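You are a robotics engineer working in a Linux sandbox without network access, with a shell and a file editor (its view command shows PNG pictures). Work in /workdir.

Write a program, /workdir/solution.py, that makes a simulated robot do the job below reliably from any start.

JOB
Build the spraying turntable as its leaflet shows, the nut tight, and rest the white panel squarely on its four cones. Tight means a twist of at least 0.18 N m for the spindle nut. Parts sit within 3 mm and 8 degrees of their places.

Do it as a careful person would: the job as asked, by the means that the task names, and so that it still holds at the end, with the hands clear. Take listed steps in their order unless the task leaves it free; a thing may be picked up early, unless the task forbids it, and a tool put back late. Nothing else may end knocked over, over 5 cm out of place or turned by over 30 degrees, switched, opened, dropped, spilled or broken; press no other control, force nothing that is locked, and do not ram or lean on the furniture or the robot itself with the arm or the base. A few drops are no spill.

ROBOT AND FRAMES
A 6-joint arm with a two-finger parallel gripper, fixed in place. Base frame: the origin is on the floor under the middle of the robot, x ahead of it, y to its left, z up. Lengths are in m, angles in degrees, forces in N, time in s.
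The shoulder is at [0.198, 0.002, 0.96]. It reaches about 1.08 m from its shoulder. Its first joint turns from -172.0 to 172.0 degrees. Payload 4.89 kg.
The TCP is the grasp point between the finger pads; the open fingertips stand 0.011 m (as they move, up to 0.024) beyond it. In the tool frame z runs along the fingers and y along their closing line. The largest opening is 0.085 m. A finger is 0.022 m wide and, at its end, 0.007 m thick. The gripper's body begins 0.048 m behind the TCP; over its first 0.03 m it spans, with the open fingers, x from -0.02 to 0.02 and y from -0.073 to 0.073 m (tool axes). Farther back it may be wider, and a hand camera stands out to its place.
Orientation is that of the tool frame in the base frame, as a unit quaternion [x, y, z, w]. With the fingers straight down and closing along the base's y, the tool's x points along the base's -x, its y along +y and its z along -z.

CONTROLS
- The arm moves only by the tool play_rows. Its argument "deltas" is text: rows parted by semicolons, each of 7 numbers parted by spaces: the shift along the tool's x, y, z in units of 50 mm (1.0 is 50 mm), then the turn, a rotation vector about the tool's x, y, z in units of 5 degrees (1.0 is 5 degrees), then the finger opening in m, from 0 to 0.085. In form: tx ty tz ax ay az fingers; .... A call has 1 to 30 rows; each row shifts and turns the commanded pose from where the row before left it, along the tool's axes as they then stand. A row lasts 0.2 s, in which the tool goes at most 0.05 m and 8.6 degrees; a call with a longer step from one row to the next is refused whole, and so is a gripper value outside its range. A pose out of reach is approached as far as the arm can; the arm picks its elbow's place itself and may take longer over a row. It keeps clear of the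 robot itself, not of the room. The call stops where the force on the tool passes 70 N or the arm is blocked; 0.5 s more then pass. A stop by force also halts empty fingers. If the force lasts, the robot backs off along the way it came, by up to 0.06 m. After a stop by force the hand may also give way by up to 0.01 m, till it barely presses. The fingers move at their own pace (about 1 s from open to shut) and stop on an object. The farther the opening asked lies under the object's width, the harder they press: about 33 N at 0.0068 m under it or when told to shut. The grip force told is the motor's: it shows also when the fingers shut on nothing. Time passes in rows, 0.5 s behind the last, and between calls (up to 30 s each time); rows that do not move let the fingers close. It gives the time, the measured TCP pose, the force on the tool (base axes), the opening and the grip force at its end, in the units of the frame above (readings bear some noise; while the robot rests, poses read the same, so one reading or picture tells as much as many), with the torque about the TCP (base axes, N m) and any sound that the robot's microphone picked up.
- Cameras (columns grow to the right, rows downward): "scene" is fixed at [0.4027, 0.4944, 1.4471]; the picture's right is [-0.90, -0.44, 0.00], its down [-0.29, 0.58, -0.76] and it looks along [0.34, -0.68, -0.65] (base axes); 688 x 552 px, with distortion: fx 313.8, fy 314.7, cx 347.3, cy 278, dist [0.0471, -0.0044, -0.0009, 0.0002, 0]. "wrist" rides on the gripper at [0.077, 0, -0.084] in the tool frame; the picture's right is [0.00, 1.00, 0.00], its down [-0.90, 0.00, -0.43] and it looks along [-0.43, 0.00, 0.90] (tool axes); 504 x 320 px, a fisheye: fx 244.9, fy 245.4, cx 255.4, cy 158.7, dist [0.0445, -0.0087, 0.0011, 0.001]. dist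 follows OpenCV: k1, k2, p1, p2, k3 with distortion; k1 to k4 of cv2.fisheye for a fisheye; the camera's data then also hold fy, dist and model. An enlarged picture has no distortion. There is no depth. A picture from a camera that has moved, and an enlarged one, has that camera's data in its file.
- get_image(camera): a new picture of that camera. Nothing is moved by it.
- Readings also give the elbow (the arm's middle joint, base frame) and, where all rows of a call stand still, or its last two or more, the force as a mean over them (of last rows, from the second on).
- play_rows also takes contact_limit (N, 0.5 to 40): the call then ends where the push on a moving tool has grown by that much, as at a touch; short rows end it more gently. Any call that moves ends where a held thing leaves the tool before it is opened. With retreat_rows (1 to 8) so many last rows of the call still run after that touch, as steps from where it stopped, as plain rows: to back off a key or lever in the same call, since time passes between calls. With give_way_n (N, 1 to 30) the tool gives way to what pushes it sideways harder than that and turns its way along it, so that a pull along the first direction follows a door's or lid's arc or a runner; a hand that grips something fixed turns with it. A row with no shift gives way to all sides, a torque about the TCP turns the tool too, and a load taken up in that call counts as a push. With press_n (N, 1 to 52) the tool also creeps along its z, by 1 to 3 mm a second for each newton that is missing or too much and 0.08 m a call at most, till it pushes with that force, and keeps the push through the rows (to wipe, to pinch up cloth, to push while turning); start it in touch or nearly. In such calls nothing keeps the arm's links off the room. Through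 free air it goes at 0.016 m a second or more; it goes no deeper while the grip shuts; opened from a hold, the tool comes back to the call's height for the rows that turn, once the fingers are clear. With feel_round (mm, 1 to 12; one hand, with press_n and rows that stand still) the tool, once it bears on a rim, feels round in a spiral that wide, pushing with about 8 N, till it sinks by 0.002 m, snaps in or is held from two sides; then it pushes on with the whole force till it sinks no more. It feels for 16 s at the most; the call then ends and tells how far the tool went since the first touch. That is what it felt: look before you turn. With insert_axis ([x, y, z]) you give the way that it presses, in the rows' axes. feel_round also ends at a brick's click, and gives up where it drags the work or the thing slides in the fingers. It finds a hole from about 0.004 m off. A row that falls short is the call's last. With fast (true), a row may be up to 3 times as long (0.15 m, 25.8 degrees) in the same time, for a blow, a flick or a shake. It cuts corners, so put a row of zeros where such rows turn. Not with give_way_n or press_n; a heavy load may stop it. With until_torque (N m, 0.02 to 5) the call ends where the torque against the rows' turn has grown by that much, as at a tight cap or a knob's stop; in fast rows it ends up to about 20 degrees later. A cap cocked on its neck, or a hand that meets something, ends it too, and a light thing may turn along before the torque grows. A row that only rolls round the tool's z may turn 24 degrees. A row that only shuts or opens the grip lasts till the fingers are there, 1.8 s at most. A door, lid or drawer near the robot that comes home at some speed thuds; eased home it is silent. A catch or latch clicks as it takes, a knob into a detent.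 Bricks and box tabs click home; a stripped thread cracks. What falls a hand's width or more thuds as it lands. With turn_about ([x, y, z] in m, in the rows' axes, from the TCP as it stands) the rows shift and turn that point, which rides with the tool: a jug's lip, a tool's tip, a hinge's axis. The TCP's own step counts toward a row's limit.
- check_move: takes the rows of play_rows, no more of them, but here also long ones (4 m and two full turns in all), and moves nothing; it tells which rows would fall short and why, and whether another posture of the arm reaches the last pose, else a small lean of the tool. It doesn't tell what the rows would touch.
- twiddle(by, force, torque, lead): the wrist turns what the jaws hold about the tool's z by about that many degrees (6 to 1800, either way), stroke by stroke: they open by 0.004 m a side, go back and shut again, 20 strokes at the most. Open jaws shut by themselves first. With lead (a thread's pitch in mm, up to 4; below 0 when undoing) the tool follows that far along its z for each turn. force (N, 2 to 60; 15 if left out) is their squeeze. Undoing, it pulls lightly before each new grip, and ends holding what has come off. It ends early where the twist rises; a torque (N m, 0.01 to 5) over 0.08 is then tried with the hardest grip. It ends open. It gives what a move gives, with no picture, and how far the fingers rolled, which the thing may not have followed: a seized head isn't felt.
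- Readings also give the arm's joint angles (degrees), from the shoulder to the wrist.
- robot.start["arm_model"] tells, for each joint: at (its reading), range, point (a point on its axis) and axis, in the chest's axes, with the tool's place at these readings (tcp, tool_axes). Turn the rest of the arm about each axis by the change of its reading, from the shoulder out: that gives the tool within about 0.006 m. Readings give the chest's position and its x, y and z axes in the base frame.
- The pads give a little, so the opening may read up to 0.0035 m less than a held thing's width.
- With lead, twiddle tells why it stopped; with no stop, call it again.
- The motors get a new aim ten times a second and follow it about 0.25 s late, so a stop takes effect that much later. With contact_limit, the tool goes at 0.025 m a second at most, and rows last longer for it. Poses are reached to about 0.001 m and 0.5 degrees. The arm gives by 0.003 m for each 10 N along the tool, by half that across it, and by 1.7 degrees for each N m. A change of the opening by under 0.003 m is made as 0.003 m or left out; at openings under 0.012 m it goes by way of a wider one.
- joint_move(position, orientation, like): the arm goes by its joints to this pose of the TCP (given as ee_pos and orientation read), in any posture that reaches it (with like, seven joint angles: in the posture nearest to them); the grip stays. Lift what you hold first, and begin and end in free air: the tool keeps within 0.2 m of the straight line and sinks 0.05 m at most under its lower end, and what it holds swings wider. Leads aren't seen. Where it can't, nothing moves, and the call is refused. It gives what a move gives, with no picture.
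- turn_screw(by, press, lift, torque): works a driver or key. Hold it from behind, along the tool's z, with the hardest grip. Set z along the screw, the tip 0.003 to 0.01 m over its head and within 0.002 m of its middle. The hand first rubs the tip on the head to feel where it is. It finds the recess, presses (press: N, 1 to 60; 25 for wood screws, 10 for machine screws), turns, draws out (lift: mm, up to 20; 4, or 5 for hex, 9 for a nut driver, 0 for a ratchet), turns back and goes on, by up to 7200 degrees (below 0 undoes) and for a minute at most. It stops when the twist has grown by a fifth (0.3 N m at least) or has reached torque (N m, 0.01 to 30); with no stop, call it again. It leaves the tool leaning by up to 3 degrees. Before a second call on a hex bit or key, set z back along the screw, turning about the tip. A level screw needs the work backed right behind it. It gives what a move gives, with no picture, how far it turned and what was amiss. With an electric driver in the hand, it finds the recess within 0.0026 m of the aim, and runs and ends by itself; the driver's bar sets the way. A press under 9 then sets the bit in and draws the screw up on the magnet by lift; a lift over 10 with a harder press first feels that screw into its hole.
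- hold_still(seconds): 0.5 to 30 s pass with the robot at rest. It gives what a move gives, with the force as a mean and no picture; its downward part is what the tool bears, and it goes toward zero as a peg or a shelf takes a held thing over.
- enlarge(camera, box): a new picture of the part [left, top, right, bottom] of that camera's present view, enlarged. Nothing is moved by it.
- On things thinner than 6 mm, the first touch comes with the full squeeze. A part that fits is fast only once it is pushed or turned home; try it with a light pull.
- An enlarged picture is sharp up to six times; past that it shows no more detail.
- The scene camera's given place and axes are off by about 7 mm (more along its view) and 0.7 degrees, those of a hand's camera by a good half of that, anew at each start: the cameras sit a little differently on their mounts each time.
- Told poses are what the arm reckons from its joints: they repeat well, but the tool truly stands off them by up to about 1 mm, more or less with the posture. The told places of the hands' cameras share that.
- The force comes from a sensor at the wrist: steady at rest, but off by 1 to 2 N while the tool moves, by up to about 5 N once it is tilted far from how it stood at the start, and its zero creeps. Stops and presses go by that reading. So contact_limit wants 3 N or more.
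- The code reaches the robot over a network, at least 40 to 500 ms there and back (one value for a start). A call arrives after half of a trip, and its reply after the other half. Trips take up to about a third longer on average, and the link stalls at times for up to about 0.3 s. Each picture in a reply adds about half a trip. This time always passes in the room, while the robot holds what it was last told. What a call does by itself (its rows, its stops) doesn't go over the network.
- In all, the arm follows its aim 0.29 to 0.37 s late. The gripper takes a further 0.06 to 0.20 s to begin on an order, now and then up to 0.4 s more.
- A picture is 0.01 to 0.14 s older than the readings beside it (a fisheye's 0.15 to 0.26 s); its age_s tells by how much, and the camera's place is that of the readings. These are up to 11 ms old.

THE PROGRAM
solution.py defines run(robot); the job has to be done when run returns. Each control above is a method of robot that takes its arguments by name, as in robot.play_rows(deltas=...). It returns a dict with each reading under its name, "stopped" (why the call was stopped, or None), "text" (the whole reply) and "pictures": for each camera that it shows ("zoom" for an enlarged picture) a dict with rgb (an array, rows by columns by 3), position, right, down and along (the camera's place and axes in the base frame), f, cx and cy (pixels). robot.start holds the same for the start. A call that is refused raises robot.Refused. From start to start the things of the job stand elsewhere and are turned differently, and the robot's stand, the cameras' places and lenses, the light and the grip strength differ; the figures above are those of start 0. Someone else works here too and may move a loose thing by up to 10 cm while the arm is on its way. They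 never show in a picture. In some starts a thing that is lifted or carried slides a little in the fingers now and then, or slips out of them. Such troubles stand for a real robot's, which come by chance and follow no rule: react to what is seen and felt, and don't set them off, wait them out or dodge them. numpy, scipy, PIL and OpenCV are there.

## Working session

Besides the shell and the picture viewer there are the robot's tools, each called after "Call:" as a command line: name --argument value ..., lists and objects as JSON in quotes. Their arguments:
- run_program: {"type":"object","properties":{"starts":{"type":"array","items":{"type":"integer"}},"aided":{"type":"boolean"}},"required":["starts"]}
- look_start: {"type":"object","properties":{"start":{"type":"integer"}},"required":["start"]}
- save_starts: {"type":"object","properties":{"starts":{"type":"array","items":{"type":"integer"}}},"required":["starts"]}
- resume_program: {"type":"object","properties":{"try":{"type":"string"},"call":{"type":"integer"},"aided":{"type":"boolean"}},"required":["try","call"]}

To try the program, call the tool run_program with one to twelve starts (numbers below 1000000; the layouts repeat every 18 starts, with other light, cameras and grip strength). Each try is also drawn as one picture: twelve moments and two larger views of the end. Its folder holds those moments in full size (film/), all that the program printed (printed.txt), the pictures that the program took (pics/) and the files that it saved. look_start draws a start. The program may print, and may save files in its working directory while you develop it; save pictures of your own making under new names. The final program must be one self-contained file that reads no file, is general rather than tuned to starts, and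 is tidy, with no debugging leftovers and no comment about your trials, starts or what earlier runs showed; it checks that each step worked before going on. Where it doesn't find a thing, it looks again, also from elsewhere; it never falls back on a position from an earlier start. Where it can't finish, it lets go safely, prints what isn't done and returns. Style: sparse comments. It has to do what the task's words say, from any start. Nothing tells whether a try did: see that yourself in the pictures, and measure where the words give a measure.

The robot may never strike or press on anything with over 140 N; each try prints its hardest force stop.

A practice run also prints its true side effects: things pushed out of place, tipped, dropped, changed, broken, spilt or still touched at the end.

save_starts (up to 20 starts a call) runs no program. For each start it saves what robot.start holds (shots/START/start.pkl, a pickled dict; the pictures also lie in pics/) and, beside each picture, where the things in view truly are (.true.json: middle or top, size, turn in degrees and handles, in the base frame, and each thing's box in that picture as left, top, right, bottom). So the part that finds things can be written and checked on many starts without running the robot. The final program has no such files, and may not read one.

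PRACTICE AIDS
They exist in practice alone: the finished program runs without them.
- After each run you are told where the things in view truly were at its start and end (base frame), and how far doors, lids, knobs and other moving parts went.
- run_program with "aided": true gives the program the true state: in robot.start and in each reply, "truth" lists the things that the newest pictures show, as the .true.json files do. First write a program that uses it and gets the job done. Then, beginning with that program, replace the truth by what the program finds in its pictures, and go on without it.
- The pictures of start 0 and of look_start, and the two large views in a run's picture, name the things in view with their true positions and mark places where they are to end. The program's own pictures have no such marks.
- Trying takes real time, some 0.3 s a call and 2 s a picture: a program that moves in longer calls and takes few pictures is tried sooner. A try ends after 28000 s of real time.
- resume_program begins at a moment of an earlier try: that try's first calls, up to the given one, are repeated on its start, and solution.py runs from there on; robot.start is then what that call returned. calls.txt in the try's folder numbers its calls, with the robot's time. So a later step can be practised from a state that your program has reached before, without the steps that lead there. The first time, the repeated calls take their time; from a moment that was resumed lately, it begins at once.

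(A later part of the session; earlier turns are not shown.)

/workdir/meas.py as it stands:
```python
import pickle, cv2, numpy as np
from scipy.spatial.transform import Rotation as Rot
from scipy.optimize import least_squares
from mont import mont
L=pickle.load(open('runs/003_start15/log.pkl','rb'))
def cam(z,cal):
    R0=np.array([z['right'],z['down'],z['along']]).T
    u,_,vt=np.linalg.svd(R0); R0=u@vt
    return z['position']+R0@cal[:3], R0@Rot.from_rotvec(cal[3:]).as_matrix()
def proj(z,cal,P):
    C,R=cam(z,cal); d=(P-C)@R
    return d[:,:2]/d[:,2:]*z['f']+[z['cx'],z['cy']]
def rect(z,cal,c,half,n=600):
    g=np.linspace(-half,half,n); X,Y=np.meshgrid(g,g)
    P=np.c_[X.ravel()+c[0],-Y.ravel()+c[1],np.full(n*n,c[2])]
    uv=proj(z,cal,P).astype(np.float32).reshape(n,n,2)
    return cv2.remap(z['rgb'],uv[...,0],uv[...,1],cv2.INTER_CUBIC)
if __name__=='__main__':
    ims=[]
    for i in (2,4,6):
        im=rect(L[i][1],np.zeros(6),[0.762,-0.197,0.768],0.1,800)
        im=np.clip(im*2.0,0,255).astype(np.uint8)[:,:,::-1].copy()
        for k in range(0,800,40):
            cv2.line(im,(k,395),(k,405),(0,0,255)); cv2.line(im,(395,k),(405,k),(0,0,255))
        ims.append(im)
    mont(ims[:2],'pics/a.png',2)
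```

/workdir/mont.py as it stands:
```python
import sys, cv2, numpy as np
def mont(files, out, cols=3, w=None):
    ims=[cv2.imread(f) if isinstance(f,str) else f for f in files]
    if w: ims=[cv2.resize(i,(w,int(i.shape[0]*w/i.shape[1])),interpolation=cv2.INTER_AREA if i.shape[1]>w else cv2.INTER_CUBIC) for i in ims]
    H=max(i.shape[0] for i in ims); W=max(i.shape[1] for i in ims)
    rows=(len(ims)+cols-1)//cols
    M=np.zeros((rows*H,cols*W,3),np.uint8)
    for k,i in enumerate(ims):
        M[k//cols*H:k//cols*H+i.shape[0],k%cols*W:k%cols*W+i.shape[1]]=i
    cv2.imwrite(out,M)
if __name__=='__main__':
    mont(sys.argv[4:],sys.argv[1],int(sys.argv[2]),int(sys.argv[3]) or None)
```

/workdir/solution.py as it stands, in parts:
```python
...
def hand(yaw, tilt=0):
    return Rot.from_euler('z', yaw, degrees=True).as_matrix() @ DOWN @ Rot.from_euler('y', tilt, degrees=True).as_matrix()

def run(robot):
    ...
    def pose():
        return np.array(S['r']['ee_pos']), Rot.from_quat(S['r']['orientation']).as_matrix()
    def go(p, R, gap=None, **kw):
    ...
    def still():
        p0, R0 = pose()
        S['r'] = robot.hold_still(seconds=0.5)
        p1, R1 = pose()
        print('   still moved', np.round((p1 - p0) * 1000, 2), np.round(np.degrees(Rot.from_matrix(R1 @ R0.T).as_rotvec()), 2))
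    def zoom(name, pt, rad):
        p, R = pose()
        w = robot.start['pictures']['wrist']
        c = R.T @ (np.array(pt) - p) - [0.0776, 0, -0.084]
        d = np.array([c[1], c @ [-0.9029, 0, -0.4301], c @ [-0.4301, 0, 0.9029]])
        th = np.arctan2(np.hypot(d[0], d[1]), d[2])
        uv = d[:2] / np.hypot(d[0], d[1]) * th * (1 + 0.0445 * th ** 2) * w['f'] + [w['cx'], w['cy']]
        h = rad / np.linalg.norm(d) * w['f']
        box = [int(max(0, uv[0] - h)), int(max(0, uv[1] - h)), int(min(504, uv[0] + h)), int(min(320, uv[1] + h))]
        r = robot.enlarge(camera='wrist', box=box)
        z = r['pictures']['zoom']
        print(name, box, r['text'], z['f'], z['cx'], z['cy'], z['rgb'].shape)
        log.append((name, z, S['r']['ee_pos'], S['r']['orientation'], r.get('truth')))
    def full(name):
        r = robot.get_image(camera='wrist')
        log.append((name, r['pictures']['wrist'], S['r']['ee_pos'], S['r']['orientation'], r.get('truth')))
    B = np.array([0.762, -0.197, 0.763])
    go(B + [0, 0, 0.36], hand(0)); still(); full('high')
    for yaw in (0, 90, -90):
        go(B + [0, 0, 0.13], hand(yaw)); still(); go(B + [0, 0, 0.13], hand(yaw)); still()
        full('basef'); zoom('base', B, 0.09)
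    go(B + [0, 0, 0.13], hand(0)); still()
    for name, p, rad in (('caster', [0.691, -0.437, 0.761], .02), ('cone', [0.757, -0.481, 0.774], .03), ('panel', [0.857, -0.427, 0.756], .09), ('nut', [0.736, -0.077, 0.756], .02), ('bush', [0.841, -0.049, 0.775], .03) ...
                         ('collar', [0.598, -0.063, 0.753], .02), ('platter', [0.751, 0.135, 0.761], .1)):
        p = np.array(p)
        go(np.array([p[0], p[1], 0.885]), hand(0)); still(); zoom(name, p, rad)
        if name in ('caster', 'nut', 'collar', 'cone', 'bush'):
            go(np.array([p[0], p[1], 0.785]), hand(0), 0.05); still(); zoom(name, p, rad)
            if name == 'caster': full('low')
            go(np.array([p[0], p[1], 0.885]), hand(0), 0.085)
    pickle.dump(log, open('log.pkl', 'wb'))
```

View /workdir/pics/a.png

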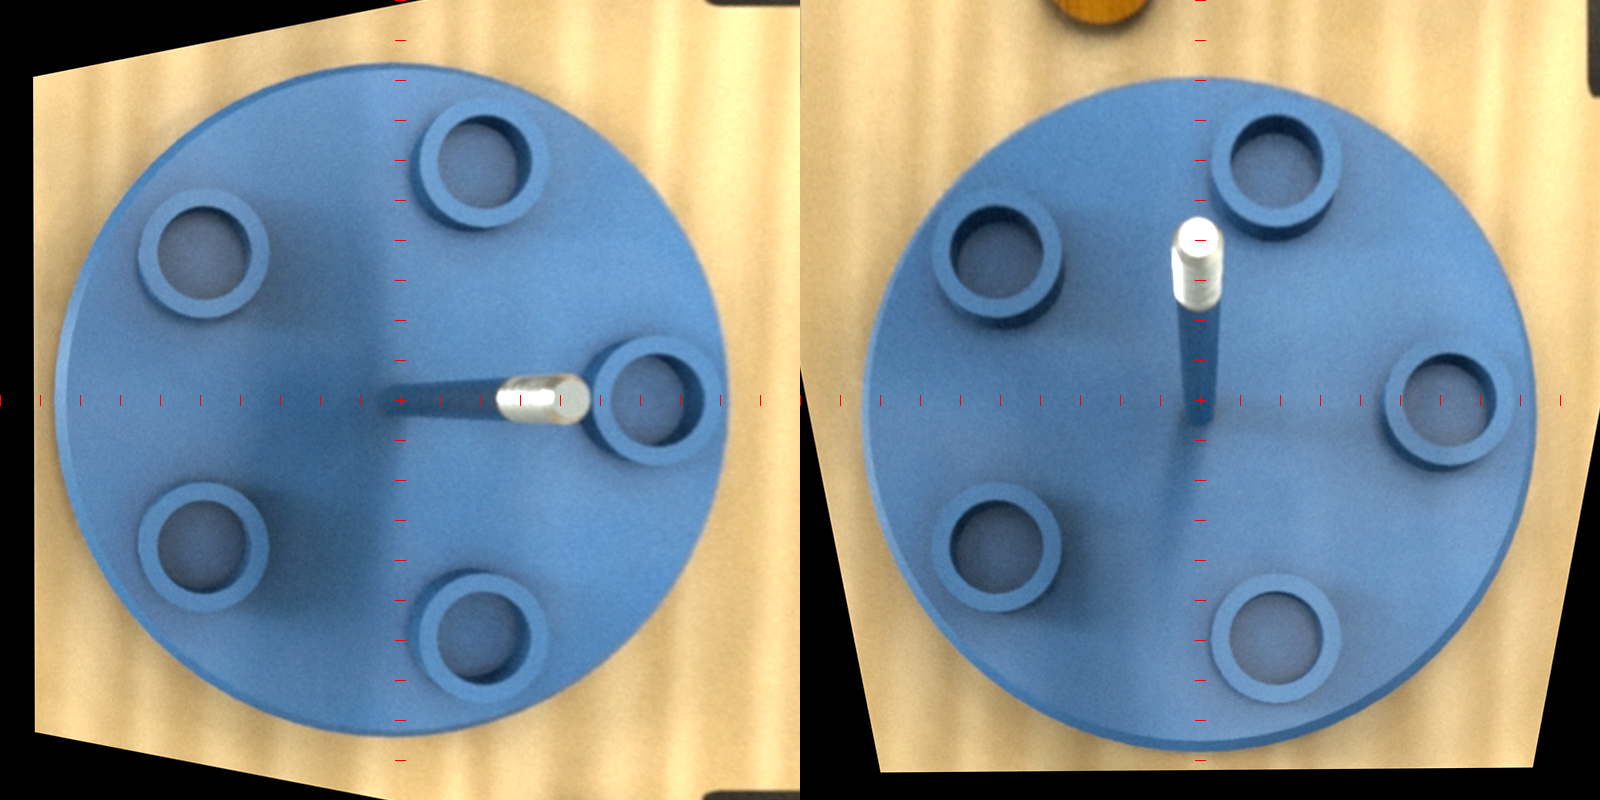

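```bash
cd /workdir; cat > meas2.py <<'EOF'
import pickle, cv2, numpy as np, sys
from scipy.spatial.transform import Rotation as Rot
from scipy.optimize import least_squares
from mont import mont
from meas import cam, proj, L
def hidden(P,C,solids,holes):
    d=C-P; d/=np.linalg.norm(d,axis=1,keepdims=True)
    Q=P[:,None]+d[:,None]*np.geomspace(0.0006,0.12,60)[None,:,None]
    ins=np.zeros(Q.shape[:2],bool)
    for x,y,z0,z1,r0,r1 in solids:
        ins|=(Q[...,2]>z0)&(Q[...,2]<z1)&(np.hypot(Q[...,0]-x,Q[...,1]-y)<r0+(r1-r0)*(Q[...,2]-z0)/(z1-z0)-5e-5)
    for x,y,z0,z1,r in holes:
        ins&=~((Q[...,2]>z0)&(Q[...,2]<z1+1e-3)&(np.hypot(Q[...,0]-x,Q[...,1]-y)<r))
    return ins.any(1)
def ring(x,y,z,r,n=72):
    a=np.arange(n)*2*np.pi/n
    return np.c_[x+r*np.cos(a),y+r*np.sin(a),np.full(n,z)]
def search(z,uv,nrm,Lp):
    im=z.setdefault('lg',cv2.GaussianBlur(np.log(z['rgb'].astype(np.float32)+10),(0,0),0.8))
    s=np.arange(-Lp-1,Lp+1.01,0.5); t=np.c_[-nrm[:,1],nrm[:,0]]
    pr=0
    for k in (-2,-1,0,1,2):
        q=(uv[:,None]+nrm[:,None]*s[None,:,None]+k*t[:,None]).astype(np.float32)
        pr=pr+cv2.remap(im,q[...,0],q[...,1],cv2.INTER_CUBIC,borderMode=cv2.BORDER_REPLICATE)/5
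    g=np.linalg.norm(pr[:,2:]-pr[:,:-2],axis=2); s=s[1:-1]
    pk=(g[:,1:-1]>=g[:,2:])&(g[:,1:-1]>=g[:,:-2])
    i=np.argmax(g[:,1:-1]*pk*np.exp(-0.5*(s[1:-1]/Lp*1.3)**2),1)+1; r=np.arange(len(i))
    a,b,c=g[r,i-1],g[r,i],g[r,i+1]
    off=s[i]+0.25*(a-c)/np.minimum(a-2*b+c,-1e-9)
    return off,b*pk[r,i-1]
def solve(model,p0,free,views,ranges=(2,1.2,.8,.5,.4),prior={},draw=None):
    p=dict(p0)
    for rg in ranges:
        obs=[]
        for z in views:
            rings,solids,holes=model(p,z); cal=np.array([p['c%d'%i] for i in range(6)]); C,R=cam(z,cal)
            for k,rr in enumerate(rings):
                P=ring(*rr); uv=proj(z,cal,P); t=np.roll(uv,-1,0)-np.roll(uv,1,0); t/=np.linalg.norm(t,axis=1,keepdims=True); n=np.c_[t[:,1],-t[:,0]]
                mm=((P-C)@R[:,2]).mean()/z['f']*1000
                off,g=search(z,uv,n,max(1.5,rg/mm))
                ok=~hidden(P,C,solids,holes)&(g>0.02)&(uv>3).all(1)&(uv<500).all(1)
                obs.append((z,k,ok,uv+n*off[:,None],n,mm,np.minimum(g/0.08,1)))
        def res(x):
            q=dict(p); q.update(zip(free,x)); cal=np.array([q['c%d'%i] for i in range(6)]); out=[]; cache={}
            for z,k,ok,uv,n,mm,w in obs:
                if id(z) not in cache: cache[id(z)]=model(q,z)[0]
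                out.append((((proj(z,cal,ring(*cache[id(z)][k]))-uv)*n).sum(1)*mm*w)[ok])
            out.append([(q[k]-m)/s*0.1 for k,(m,s) in prior.items()])
            return np.concatenate(out)
        r=least_squares(res,[p[k] for k in free],loss='cauchy',f_scale=rg/4,x_scale=1e-3)
        p.update(zip(free,r.x))
    print('med',np.median(abs(r.fun)).round(3),{k:round(p[k]*1000,2) for k in free})
    ims=[]
    for z in views:
        im=cv2.resize(np.clip(z['rgb'][:,:,::-1]*1.6,0,255).astype(np.uint8),None,fx=1,fy=1)
        rings,solids,holes=model(p,z); cal=np.array([p['c%d'%i] for i in range(6)])
        for rr in rings:
            P=ring(*rr,n=40)
            for u,v in proj(z,cal,P)[~hidden(P,cam(z,cal)[0],solids,holes)]: cv2.circle(im,(int(u*16),int(v*16)),10,(0,0,255),-1,cv2.LINE_AA,4)
        ims.append(im)
    return p,ims
def base(p,z=None):
    x,y,z0=p['x'],p['y'],p['z']; S=[(x+p['rs']*np.cos(p['a']+k*2*np.pi/5),y+p['rs']*np.sin(p['a']+k*2*np.pi/5)) for k in range(5)]
    rings=[(x,y,z0+p['h1'],p['R']),(x,y,z0+p['h2'],p['R2']),(x,y,z0+p['hs'],p['rt'])]
    for s in S: rings+=[(*s,z0+p['h3'],p['ri']),(*s,z0+p['h3'],p['ro']),(*s,z0+p['h2'],p['ro'])]
    solids=[(x,y,z0,z0+p['h1'],p['R'],p['R']),(x,y,z0+p['h1'],z0+p['h2'],p['R'],p['R2']),(x,y,z0,z0+p['hs']-0.001,.004,.004)]+[(*s,z0,z0+p['h3'],p['ro'],p['ro']) for s in S]
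    return rings,solids,[]
if __name__=='__main__':
    p=dict(x=.762,y=-.197,z=.749,a=0,rs=.062,h1=.012,h2=.014,h3=.020,R=.085,R2=.083,ri=.0116,ro=.016,hs=.092,rt=.003,**{'c%d'%i:0 for i in range(6)})
    V=[L[i][1] for i in (2,4,6)]; c=['c%d'%i for i in range(6)]
    pr={**{k:(0,.003) for k in c[:3]},**{k:(0,.006) for k in c[3:]}}
    p,ims=solve(base,p,['x','y','z','a']+c,V,(4,3,2,1.2,.8),pr)
    p,ims=solve(base,p,['x','y','z','a','rs','h1','h2','R2','ri','ro','hs','rt']+c,V,(1.2,.8,.6,.6),pr)
    pickle.dump(p,open('p.pkl','wb'))
    mont(ims,'pics/a.png',3)
EOF
time python3 meas2.py
```

```text
med 0.085 {'x': np.float64(762.72), 'y': np.float64(-197.99), 'z': np.float64(789.07), 'a': np.float64(1.98), 'c0': np.float64(-0.97), 'c1': np.float64(17.05), 'c2': np.float64(-35.41), 'c3': np.float64(1.41), 'c4': np.float64(0.55), 'c5': np.float64(-2.63)}
med 0.059 {'x': np.float64(762.7), 'y': np.float64(-197.98), 'z': np.float64(806.31), 'a': np.float64(36.85), 'rs': np.float64(62.24), 'h1': np.float64(13.44), 'h2': np.float64(13.32), 'R2': np.float64(85.02), 'ri': np.float64(11.57), 'ro': np.float64(16.1), 'hs': np.float64(92.28), 'rt': np.float64(3.18), 'c0': np.float64(-3.64), 'c1': np.float64(24.56), 'c2': np.float64(-51.72), 'c3': np.float64(1.21), 'c4': np.float64(15.56), 'c5': np.float64(-34.05)}
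real	0m8.662s
user	0m14.855s
sys	0m0.147s
```

View /workdir/pics/a.png

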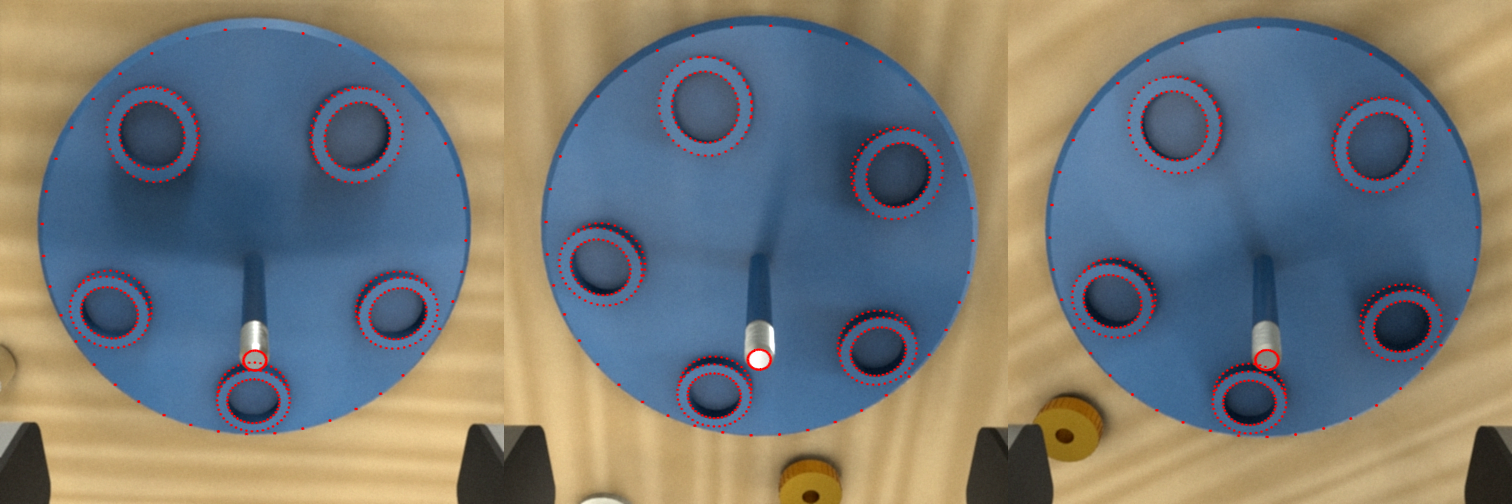

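```bash
cd /workdir; cat > meas3.py <<'EOF'
from meas2 import *
np.set_printoptions(legacy='1.25')
p=dict(x=.762,y=-.197,z=.7487,a=0,rs=.062,h1=.012,h2=.014,h3=.020,R=.085,R2=.083,ri=.0116,ro=.016,hs=.092,rt=.003,**{'c%d'%i:0 for i in range(6)})
V=[L[i][1] for i in (2,4,6)]; c=['c%d'%i for i in range(6)]
p,ims=solve(base,p,['x','y']+c,V,(4,3,2,1.2,.8))
p,ims=solve(base,p,['x','y','rs','h1','h2','h3','R2','ri','ro','rt']+c,V,(.8,.6,.6))
cal={k:p[k] for k in c}
out=ims[:1]
def part(prof,holes_,idx,xy,free,rg=(2,1.2,.8,.5)):
    q=dict(x=xy[0],y=xy[1],z=.7487,**cal)
    for i,(r,z) in enumerate(prof+holes_): q['r%d'%i]=r/1e3; q['h%d'%i]=z/1e3
    n=len(prof)
    def model(p,z=None):
        x,y,z0=p['x'],p['y'],p['z']
        rings=[(x,y,z0+p['h%d'%i],p['r%d'%i]) for i in range(n+len(holes_))]
        solids=[(x,y,z0+p['h%d'%i],z0+p['h%d'%(i+1)],p['r%d'%i],p['r%d'%(i+1)]) for i in range(n-1) if prof[i+1][1]>prof[i][1]]
        holes=[(x,y,z0,z0+p['h%d'%i],p['r%d'%i]) for i in range(n,n+len(holes_))]
        return rings,solids,holes
    V=[L[i][1] for i in idx]
    q,_=solve(model,q,['x','y'],V,rg)
    q,ims=solve(model,q,['x','y']+free,V,(.8,.6,.4,.3))
    out.extend(ims)
print('caster'); part([(11,0),(11,19),(8.5,22)],[(6,22)],(7,8),(.691,-.437),['r0','r1','h1','r2','h2','r3','h3'])
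print('cone'); part([(11,0),(11,22),(2,50)],[],(10,11),(.757,-.481),['r0','r1','h1','r2','h2'])
print('nut'); part([(15,2),(15,14)],[(4.4,14)],(13,14),(.736,-.077),['r0','r1','h1','r2','h2'])
print('bush'); part([(16,0),(16,4),(8.5,4),(8.5,52)],[(4.4,52)],(15,16),(.841,-.049),['r0','r1','h1','r2','h2','r3','h3','r4','h4'])
print('collar'); part([(14,0),(14,8)],[(4.5,8)],(17,18),(.598,-.063),['r0','r1','h1','r2','h2'])
print('platter'); part([(90,0),(90,6),(17,6),(17,25)],[(9,25)],(19,),(.751,.135),['h1','r3','r4'],(3,2,1))
mont(out,'pics/a.png',4)
EOF
time python3 meas3.py | sed 's/np.float64//g'
```

```text
med 0.096 {'x': 762.85, 'y': -198.02, 'c0': -0.93, 'c1': -0.25, 'c2': 1.06, 'c3': 1.7, 'c4': -0.23, 'c5': -0.81}
med 0.076 {'x': 762.87, 'y': -198.01, 'rs': 62.25, 'h1': 13.05, 'h2': 12.96, 'h3': 19.66, 'R2': 85.02, 'ri': 11.58, 'ro': 16.1, 'rt': 3.19, 'c0': -0.96, 'c1': -0.43, 'c2': 0.57, 'c3': 1.29, 'c4': -0.15, 'c5': -0.74}
caster
med 0.176 {'x': 690.85, 'y': -438.12}
med 0.093 {'x': 689.22, 'y': -438.29, 'r0': 9.32, 'r1': 10.99, 'h1': 21.94, 'r2': 8.49, 'h2': 24.72, 'r3': 6.3, 'h3': 24.64}
cone
med 0.097 {'x': 757.28, 'y': -482.19}
med 0.05 {'x': 756.64, 'y': -482.11, 'r0': 11.1, 'r1': 11.17, 'h1': 23.0, 'r2': 2.07, 'h2': 51.41}
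nut
med 0.102 {'x': 736.04, 'y': -78.04}
med 0.031 {'x': 735.62, 'y': -78.05, 'r0': 14.38, 'r1': 15.28, 'h1': 15.05, 'r2': 4.36, 'h2': 15.01}
bush
med 0.136 {'x': 840.4, 'y': -49.73}
med 0.048 {'x': 841.52, 'y': -50.38, 'r0': 17.19, 'r1': 17.53, 'h1': 5.15, 'r2': -424212075903.78, 'h2': -454060098965.84, 'r3': 9.29, 'h3': 51.07, 'r4': 4.58, 'h4': 51.17}
collar
med 0.246 {'x': 597.87, 'y': -64.32}
med 0.031 {'x': 596.37, 'y': -64.33, 'r0': 12.95, 'r1': 14.07, 'h1': 12.07, 'r2': 4.46, 'h2': 12.12}
platter
med 0.328 {'x': 750.33, 'y': 133.69}
med 0.025 {'x': 750.89, 'y': 133.65, 'h1': 7.25, 'r3': 16.81, 'r4': 9.4}
real	0m6.258s
user	0m8.484s
sys	0m0.216s
```

View /workdir/pics/a.png

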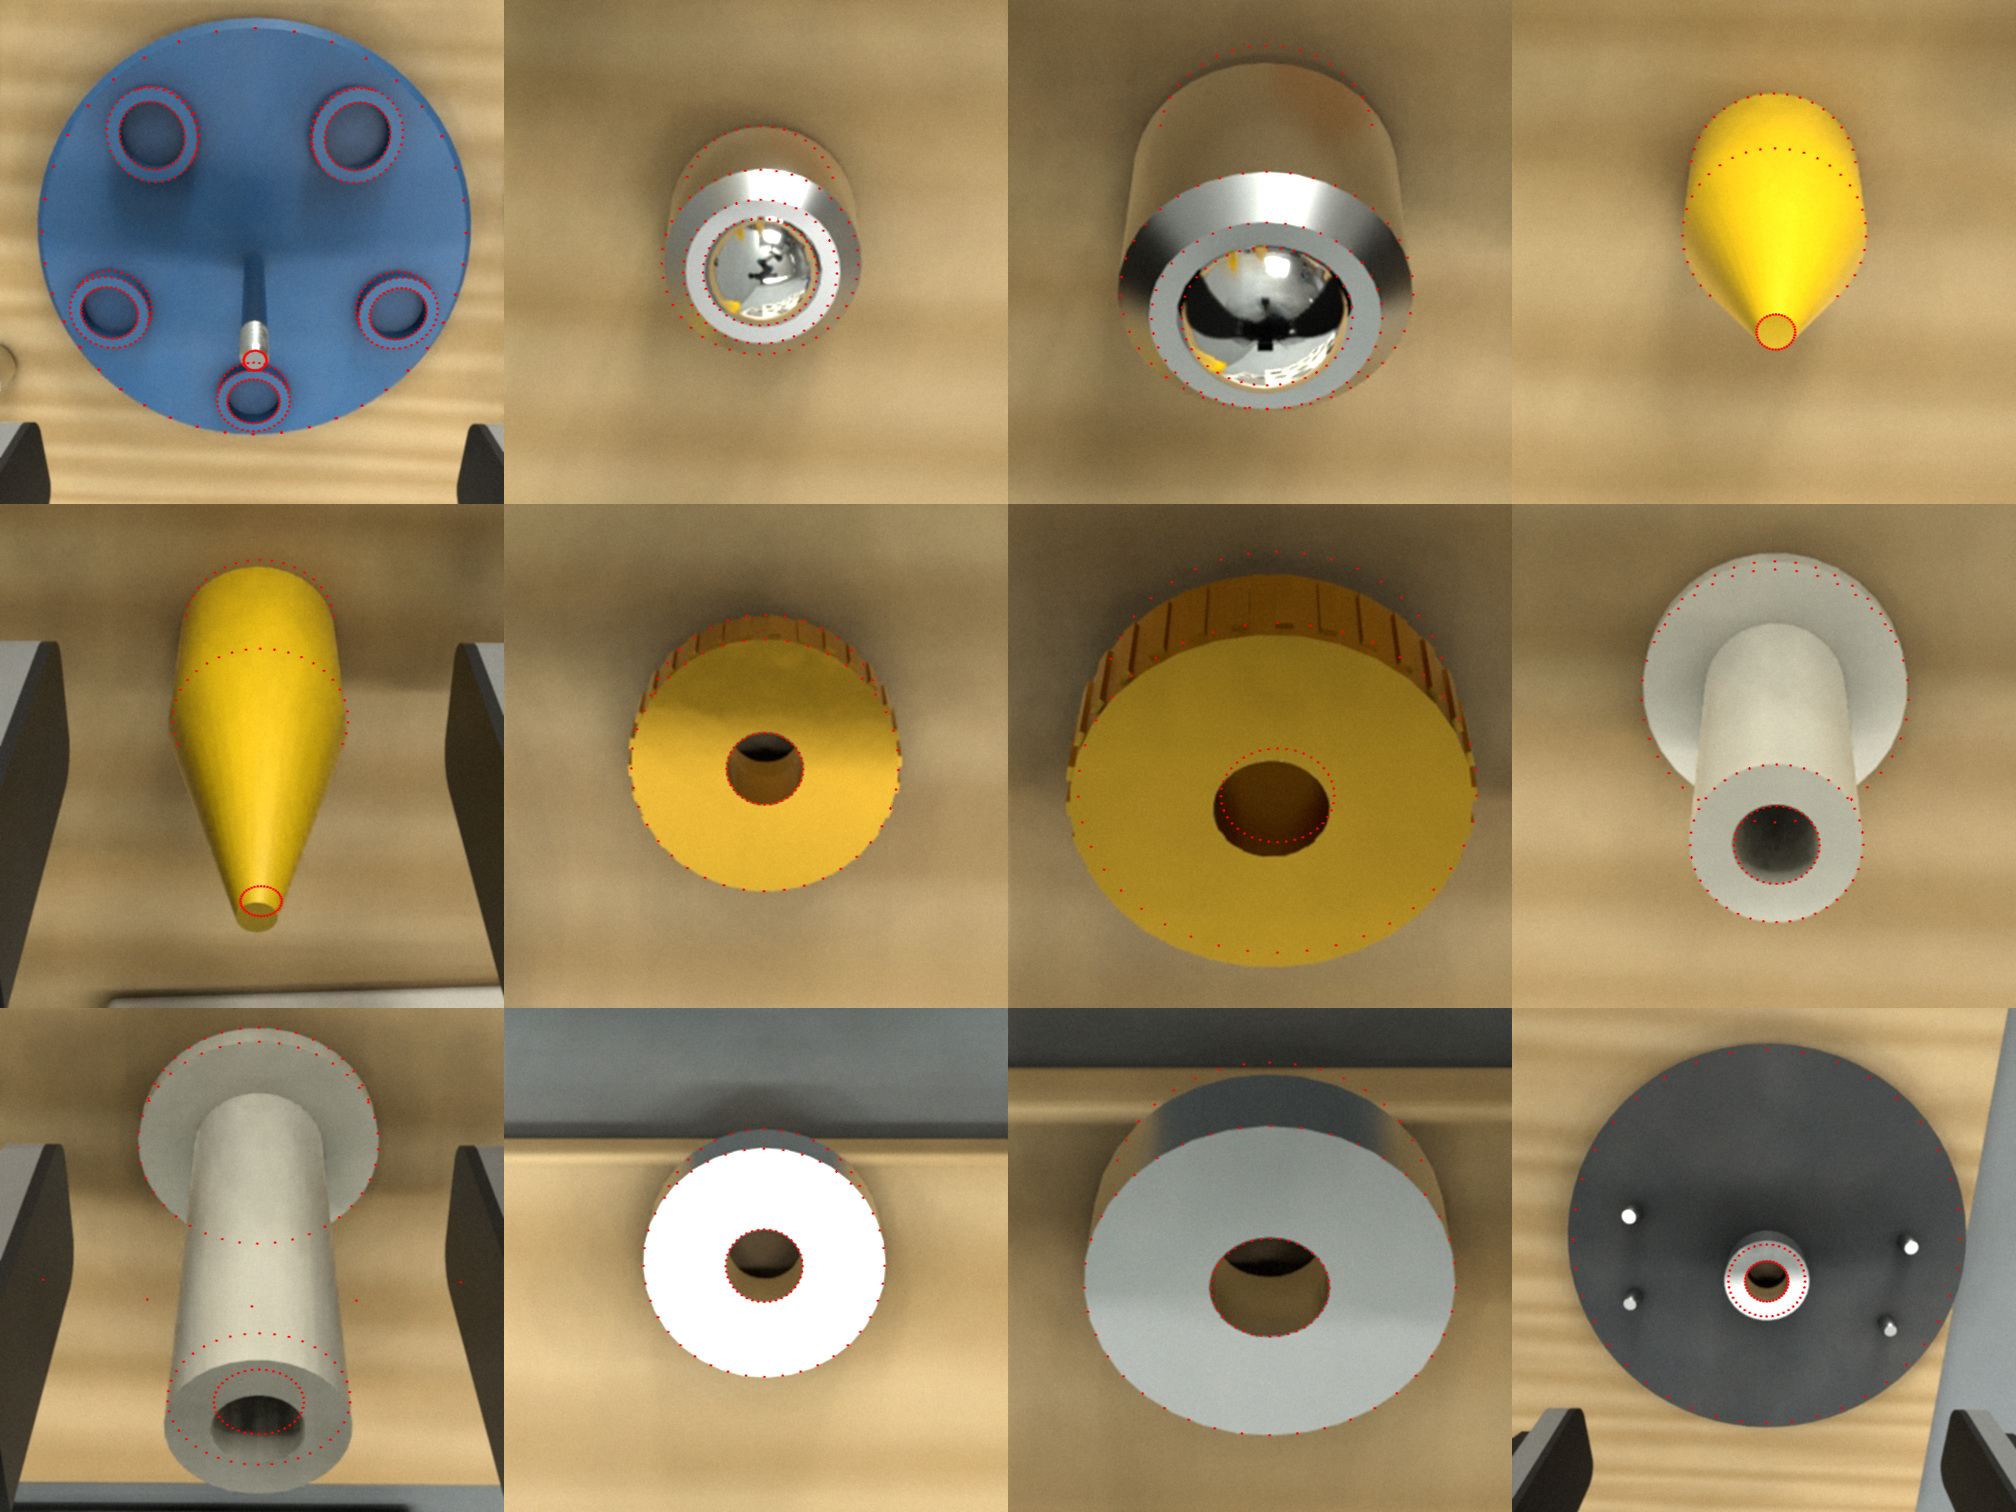

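```bash
cd /workdir; python3 - <<'EOF'
s=open('solution.py').read()
i=s.index("    B = np.array([0.762")
s=s[:i].replace("        print(name, box, r['text'], z['f'], z['cx'], z['cy'], z['rgb'].shape)\n","")+'''    B = np.array([0.762, -0.197, 0.763])
    go(B + [0, 0, 0.2], hand(0))
    for yaw, tilt, off in ((0, 0, [0, 0, .13]), (0, 0, [.077, 0, .12]), (0, 0, [-.05, 0, .15]), (0, 0, [0, .08, .13]), (0, 0, [0, -.08, .13]), (0, 0, [-.03, 0, .25]),
                           (90, 0, [0, 0, .13]), (0, 25, [0.02, 0, .15]), (-90, 0, [0, 0, .13]), (0, -25, [-.1, 0, .12])):
        go(B + off, hand(yaw, tilt)); still(); zoom('base', B, 0.09)
    go(B + [0, 0, .12], hand(0)); still(); zoom('spindle', B + [0, 0, .07], 0.02)
    for name, p, rad in (('caster', [0.691, -0.437, 0.761], .02), ('cone', [0.757, -0.481, 0.774], .03), ('nut', [0.736, -0.077, 0.756], .02), ('bush', [0.841, -0.049, 0.775], .03),
                         ('collar', [0.598, -0.063, 0.753], .02), ('platter', [0.751, 0.135, 0.761], .1)):
        p = np.array(p)
        go(np.array([p[0] - .06, p[1], 0.885]), hand(0))
        go(np.array([p[0] - .06, p[1], 0.845]), hand(0)); still(); zoom(name, p, rad)
        go(np.array([p[0] + .05, p[1], 0.845]), hand(0)); still(); zoom(name, p, rad)
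        if name == 'platter':
            zoom('hub', p, .03); zoom('pegs', p + [0, .06, 0], .035)
        go(np.array([p[0], p[1], 0.885]), hand(0))
    T = np.array([0.66, -0.05, 0.80])
    go(T + [0, 0, .08], hand(0), 0.0); go(T, hand(0)); still()
    go(T - [0, 0, .04], hand(0), contact_limit=4); print(S['r']['text']); still(); print(S['r']['text'])
    go(T, hand(0), 0.04)
    print('small moves')
    rng = np.random.default_rng(0)
    for k in range(6):
        p0, R0 = pose(); S['r'] = robot.play_rows(deltas='0 0 0 0 0 0 0.04'); print('zero', np.round((pose()[0] - p0) * 1000, 2))
    for k in range(8):
        go(T, hand(0))
    for k in range(4):
        go(T + [0, 0, .02], hand(0), contact_limit=5)
        go(T, hand(0), contact_limit=5)
    pickle.dump(log, open('log.pkl', 'wb'))
'''
open('solution.py','w').write(s)
EOF
```

```text
(no output)
```

Call:
run_program --starts '[15]'

```text
start 15: the program ran to its end; ended at 130 s after 112 calls; force stops 0; side effects: none; picture: runs/004_start15/film.png
truly, at the start (base frame, m): ball caster middle [0.691, -0.437, 0.761], turned 33.0 degrees; ball caster middle [0.633, -0.32, 0.761], turned 71.0 degrees; ball caster middle [0.816, -0.317, 0.761], turned 46.0 degrees; ball caster middle [0.596, -0.275, 0.761], turned 0.0 degrees; ball caster middle [0.688, -0.555, 0.761], turned 79.0 degrees; nylon bush middle [0.841, -0.049, 0.775], turned 29.0 degrees; platter middle [0.751, 0.135, 0.761], turned -96.0 degrees; retaining collar middle [0.598, -0.063, 0.753], turned 57.0 degrees; painting cone middle [0.59, -0.445, 0.774], turned -69.0 degrees; painting cone middle [0.757, -0.481, 0.774], turned -145.0 degrees; painting cone middle [0.823, -0.545, 0.774], turned -102.0 degrees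; painting cone middle [0.611, -0.494, 0.774], turned 122.0 degrees; primed panel middle [0.857, -0.427, 0.756], turned -87.0 degrees; spindle nut middle [0.736, -0.077, 0.756], turned 116.0 degrees
truly, at the end (base frame, m): ball caster middle [0.691, -0.437, 0.761], turned 33.0 degrees; ball caster middle [0.633, -0.32, 0.761], turned 71.0 degrees; ball caster middle [0.816, -0.317, 0.761], turned 46.0 degrees; ball caster middle [0.596, -0.275, 0.761], turned 0.0 degrees; ball caster middle [0.688, -0.555, 0.761], turned 79.0 degrees; nylon bush middle [0.841, -0.049, 0.775], turned 29.0 degrees; platter middle [0.751, 0.135, 0.761], turned -96.0 degrees; retaining collar middle [0.598, -0.063, 0.753], turned 57.0 degrees; painting cone middle [0.59, -0.445, 0.774], turned -69.0 degrees; painting cone middle [0.757, -0.481, 0.774], turned -145.0 degrees; painting cone middle [0.823, -0.545, 0.774], turned -102.0 degrees; painting cone middle [0.611, -0.494, 0.774], turned 122.0 degrees; primed panel middle [0.857, -0.427, 0.756], turned -87.0 degrees; spindle nut middle [0.736, -0.077, 0.756], turned 116.0 degrees; turntable parts board middle [0.752, -0.197, 0.744], turned -90.0 degrees; turntable base middle [0.762, -0.197, 0.795], turned -90.0 degrees
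[0.4, -0.5, 1.0]
mean force: [0.43, -0.65, 1.12]
ft_torque: [0.05, 0.04, 0.02]
finger_gap: 0.0
grip_force: 18.4
joint angles: [-17.6, 33.4, 0.0, 106.4, 139.9, 89.8, -17.4]
elbow: [0.2851, -0.0639, 1.3149]
chest position: [0.0001, 0.0, 0.9598]
chest axes: [[1.0, 0.0, 0.0], [0.0, 1.0, 0.0], [0.0, 0.0, 1.0]]
go n 1 err [-0.2  0.1 -0.3] [-0.23  0.34  0.34] None [-17.5, 30.7, 0.0, 105.6, 136.1, 90.3, -17.8] 103.7 [0.0, -0.1, 0.6]
small moves
zero [ 0.  -0.1 -0.1]
zero [0.  0.1 0. ]
zero [0. 0. 0.]
zero [0. 0. 0.]
zero [ 0.  -0.1  0. ]
zero [0.  0.1 0. ]
go n 1 err [ 0.1 -0.7  0.6] [ 0.11 -0.11 -0.23] None [-17.7, 30.6, 0.0, 105.7, 136.3, 89.8, -17.5] 110.6 [0.6, 0.3, 0.2]
go n 1 err [-0.7  0.4 -0.7] [ 0.11 -0.11 -0.23] None [-17.7, 30.6, 0.0, 105.9, 136.6, 89.9, -17.5] 111.6 [0.5, 0.0, 0.6]
go n 1 err [ 0.1 -0.6  0.5] [ 0.11 -0.11  0.34] None [-17.7, 30.6, 0.0, 105.8, 136.4, 89.8, -18.0] 112.6 [0.2, -0.1, 0.1]
go n 1 err [0.9 0.6 0.6] [-0.11  0.23 -0.23] None [-17.5, 30.7, 0.0, 105.4, 136.0, 90.2, -17.3] 113.6 [0.3, -0.4, 0.2]
go n 1 err [-0.4  0.4 -0.7] [-0.11  0.23  0.23] None [-17.5, 30.7, 0.0, 105.7, 136.3, 90.2, -17.8] 114.6 [0.6, -0.5, 0.6]
go n 1 err [-0.2 -0.3  0. ] [ 0.23 -0.23 -0.23] None [-17.8, 30.6, 0.0, 105.9, 136.6, 89.7, -17.5] 115.5 [-0.2, -0.1, 0.8]
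go n 1 err [-0.1 -0.2  0.5] [-0.11  0.23  0.34] None [-17.6, 30.6, 0.0, 105.6, 136.1, 90.2, -17.9] 116.5 [-0.1, -0.1, 0.8]
go n 1 err [-0.2  0.  -0.4] [-0.11 -0.34 -0.11] None [-17.6, 30.6, 0.0, 106.0, 137.0, 90.0, -17.5] 117.5 [0.0, -0.3, 0.9]
go n 1 err [ 0.  -0.2  0.2] [ 0.23  0.   -0.11] None [-17.7, 28.6, 0.0, 105.1, 133.7, 89.8, -17.6] 119.1 [0.2, 0.0, 0.7]
go n 1 err [ 0.1  0.  -0.5] [-0.34  0.11 -0.11] None [-17.5, 30.7, 0.0, 105.7, 136.4, 90.4, -17.4] 120.7 [0.3, -0.2, 1.2]
go n 1 err [ 0.   0.2 -0. ] [ 0.   -0.34  0.34] None [-17.7, 28.6, 0.0, 105.3, 134.2, 89.9, -18.1] 122.3 [0.2, -0.3, 0.7]
go n 1 err [0.4 0.1 0.3] [ 0.    0.34 -0.11] None [-17.6, 30.7, 0.0, 105.4, 135.7, 90.1, -17.5] 123.9 [0.6, -0.1, 0.8]
go n 1 err [-0.1  0.   0.3] [ 0.46  0.   -0.11] None [-17.8, 28.6, 0.0, 105.1, 133.6, 89.6, -17.7] 125.5 [-0.5, 0.0, 0.6]
go n 1 err [-0.1 -0.1 -0.2] [-0.34  0.11 -0.11] None [-17.5, 30.6, 0.0, 105.8, 136.5, 90.3, -17.4] 127.1 [0.3, -0.5, 1.1]
go n 1 err [-0.3  0.1  0.1] [ 0.   -0.46  0.34] None [-17.7, 28.5, 0.0, 105.4, 134.3, 89.9, -18.1] 128.7 [0.2, -0.1, 0.9]
go n 1 err [ 0.  -0.2  0. ] [ 0.    0.34 -0.11] None [-17.6, 30.7, 0.0, 105.5, 135.9, 90.1, -17.6] 130.3 [0.3, -0.2, 0.8]
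```

```bash
cd /workdir; grep -v "^go\|still" runs/004*/printed.txt | cut -c1-250 | head -40;  tail -16 runs/004*/printed.txt | cut -c1-120
```

```text
clock: 100.9
ee_pos: [0.6605, -0.0496, 0.7732]
orientation: [0.002, 1.0, 0.002, 0.001]
force: [0.4, -0.4, 1.3]
ft_torque: [0.05, 0.02, 0.01]
finger_gap: 0.0
grip_force: 18.2
joint angles: [-17.6, 33.4, 0.0, 106.4, 139.8, 89.8, -17.4]
elbow: [0.2851, -0.0639, 1.3149]
joints allow a turn about the tool's z of: [190.0, -150.0]
chest position: [0.0001, 0.0, 0.9598]
chest axes: [[1.0, 0.0, 0.0], [0.0, 1.0, 0.0], [0.0, 0.0, 1.0]]
stopped in row 2: the force on the tool changed by as much as was asked; the commanded pose now lies on the row's line, as far along as the tool got
clock: 102.1
ee_pos: [0.6605, -0.0496, 0.7732]
orientation: [0.002, 1.0, 0.001, 0.001]
force: [0.4, -0.5, 1.0]
mean force: [0.43, -0.65, 1.12]
ft_torque: [0.05, 0.04, 0.02]
finger_gap: 0.0
grip_force: 18.4
joint angles: [-17.6, 33.4, 0.0, 106.4, 139.9, 89.8, -17.4]
elbow: [0.2851, -0.0639, 1.3149]
chest position: [0.0001, 0.0, 0.9598]
chest axes: [[1.0, 0.0, 0.0], [0.0, 1.0, 0.0], [0.0, 0.0, 1.0]]
small moves
zero [ 0.  -0.1 -0.1]
zero [0.  0.1 0. ]
zero [0. 0. 0.]
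zero [0. 0. 0.]
zero [ 0.  -0.1  0. ]
zero [0.  0.1 0. ]
go n 1 err [ 0.1 -0.7  0.6] [ 0.11 -0.11 -0.23] None [-17.7, 30.6, 0.0, 105.7, 136.3, 89.8, -17.5] 110.6 [0.6, 0.3, 0.2]
go n 1 err [-0.7  0.4 -0.7] [ 0.11 -0.11 -0.23] None [-17.7, 30.6, 0.0, 105.9, 136.6, 89.9, -17.5] 111.6 [0.5, 0.0, 0.6]
go n 1 err [ 0.1 -0.6  0.5] [ 0.11 -0.11  0.34] None [-17.7, 30.6, 0.0, 105.8, 136.4, 89.8, -18.0] 112.6 [0.2, -0.1, 0.1
go n 1 err [0.9 0.6 0.6] [-0.11  0.23 -0.23] None [-17.5, 30.7, 0.0, 105.4, 136.0, 90.2, -17.3] 113.6 [0.3, -0.4, 0.2]
go n 1 err [-0.4  0.4 -0.7] [-0.11  0.23  0.23] None [-17.5, 30.7, 0.0, 105.7, 136.3, 90.2, -17.8] 114.6 [0.6, -0.5, 0.6
go n 1 err [-0.2 -0.3  0. ] [ 0.23 -0.23 -0.23] None [-17.8, 30.6, 0.0, 105.9, 136.6, 89.7, -17.5] 115.5 [-0.2, -0.1, 0.
go n 1 err [-0.1 -0.2  0.5] [-0.11  0.23  0.34] None [-17.6, 30.6, 0.0, 105.6, 136.1, 90.2, -17.9] 116.5 [-0.1, -0.1, 0.
go n 1 err [-0.2  0.  -0.4] [-0.11 -0.34 -0.11] None [-17.6, 30.6, 0.0, 106.0, 137.0, 90.0, -17.5] 117.5 [0.0, -0.3, 0.9
go n 1 err [ 0.  -0.2  0.2] [ 0.23  0.   -0.11] None [-17.7, 28.6, 0.0, 105.1, 133.7, 89.8, -17.6] 119.1 [0.2, 0.0, 0.7]
go n 1 err [ 0.1  0.  -0.5] [-0.34  0.11 -0.11] None [-17.5, 30.7, 0.0, 105.7, 136.4, 90.4, -17.4] 120.7 [0.3, -0.2, 1.2
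go n 1 err [ 0.   0.2 -0. ] [ 0.   -0.34  0.34] None [-17.7, 28.6, 0.0, 105.3, 134.2, 89.9, -18.1] 122.3 [0.2, -0.3, 0.7
go n 1 err [0.4 0.1 0.3] [ 0.    0.34 -0.11] None [-17.6, 30.7, 0.0, 105.4, 135.7, 90.1, -17.5] 123.9 [0.6, -0.1, 0.8]
go n 1 err [-0.1  0.   0.3] [ 0.46  0.   -0.11] None [-17.8, 28.6, 0.0, 105.1, 133.6, 89.6, -17.7] 125.5 [-0.5, 0.0, 0.6
go n 1 err [-0.1 -0.1 -0.2] [-0.34  0.11 -0.11] None [-17.5, 30.6, 0.0, 105.8, 136.5, 90.3, -17.4] 127.1 [0.3, -0.5, 1.1
go n 1 err [-0.3  0.1  0.1] [ 0.   -0.46  0.34] None [-17.7, 28.5, 0.0, 105.4, 134.3, 89.9, -18.1] 128.7 [0.2, -0.1, 0.9
go n 1 err [ 0.  -0.2  0. ] [ 0.    0.34 -0.11] None [-17.6, 30.7, 0.0, 105.5, 135.9, 90.1, -17.6] 130.3 [0.3, -0.2, 0.8
```

```bash
cd /workdir; sed -i 's/003_start15/004_start15/' meas.py; cat > meas3.py <<'EOF'
from meas2 import *
import meas2
p=dict(x=.7628,y=-.198,z=.7487,a=0,rs=.062,h1=.013,h2=.016,h3=.020,R=.085,R2=.082,ri=.0116,ro=.016,hs=.092,rt=.0032,**{'c%d'%i:0 for i in range(6)})
print([l[0] for l in L])
V=[L[i][1] for i in range(11)]; c=['c%d'%i for i in range(6)]
p,ims=solve(base,p,['x','y','z','a']+c,V[:10],(3,2,1.2,.8))
p,ims=solve(base,p,['x','y','z','a','rs','R','h1','h2','hs','R2','ri','ro','rt']+c,V,(1,.8,.6,.6))
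pickle.dump(p,open('p.pkl','wb'))
mont([ims[i] for i in (1,2,3,7,9,10)],'pics/a.png',3)
EOF
time python3 meas3.py | sed 's/np.float64//g'
```

```text
['base', 'base', 'base', 'base', 'base', 'base', 'base', 'base', 'base', 'base', 'spindle', 'caster', 'caster', 'cone', 'cone', 'nut', 'nut', 'bush', 'bush', 'collar', 'collar', 'platter', 'platter', 'hub', 'pegs']
med 0.193 {'x': (762.98), 'y': (-198.23), 'z': (748.61), 'a': (2.15), 'c0': (-0.1), 'c1': (-0.16), 'c2': (0.85), 'c3': (1.9), 'c4': (-3.13), 'c5': (-3.81)}
med 0.139 {'x': (763.06), 'y': (-198.19), 'z': (751.04), 'a': (1.36), 'rs': (60.36), 'R': (82.41), 'h1': (13.64), 'h2': (13.55), 'hs': (89.38), 'R2': (82.41), 'ri': (11.22), 'ro': (15.62), 'rt': (3.32), 'c0': (0.64), 'c1': (0.41), 'c2': (4.68), 'c3': (2.44), 'c4': (-6.44), 'c5': (-3.84)}
real	0m22.136s
user	0m31.772s
sys	0m0.507s
```

View /workdir/pics/a.png

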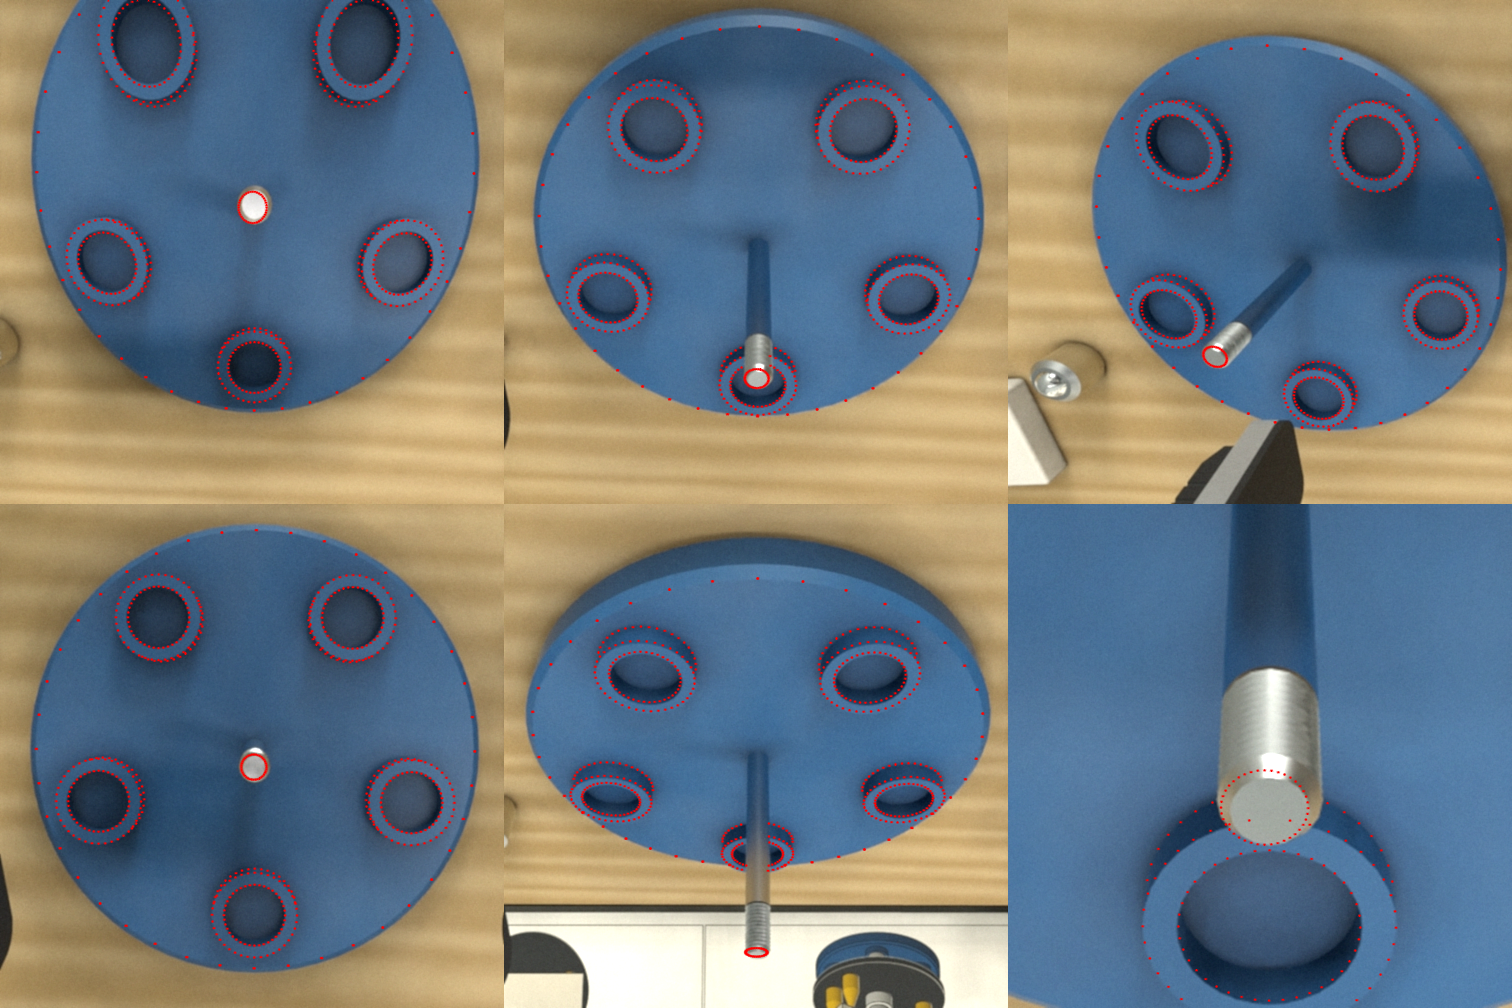

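```bash
cd /workdir; cat > meas3.py <<'EOF'
from meas2 import *
p=pickle.load(open('p.pkl','rb'))
p.update(z=.7487,rs=.060,h1=.013,h2=.016,h3=.0222,R=.085,R2=.082,ri=.0113,ro=.0155,hs=.092,rt=.003)
V=[L[i][1] for i in range(11)]; c=['c%d'%i for i in range(6)]
p,ims=solve(base,p,['x','y','z','a']+c,V[:10],(1.5,1.2,.8,.6))
p,ims=solve(base,p,['x','y','z','a','rs','R','h1','h2','hs','R2','ri','ro','rt']+c,V,(1,.8,.6,.6,.5,.5))
pickle.dump(p,open('p2.pkl','wb'))
mont([ims[i] for i in (1,9,10)],'pics/a.png',3)
EOF
time python3 meas3.py | sed 's/np.float64//g'
```

```text
med 0.15 {'x': (762.99), 'y': (-198.18), 'z': (749.43), 'a': (-0.65), 'c0': (0.31), 'c1': (0.73), 'c2': (5.43), 'c3': (3.13), 'c4': (-5.5), 'c5': (-1.78)}
med 0.117 {'x': (763.0), 'y': (-198.16), 'z': (750.06), 'a': (-1.11), 'rs': (60.01), 'R': (84.93), 'h1': (11.97), 'h2': (15.4), 'hs': (91.57), 'R2': (81.99), 'ri': (11.15), 'ro': (15.51), 'rt': (3.0), 'c0': (0.17), 'c1': (0.84), 'c2': (5.15), 'c3': (2.81), 'c4': (-4.93), 'c5': (-1.33)}
real	0m16.742s
user	0m22.019s
sys	0m0.791s
```

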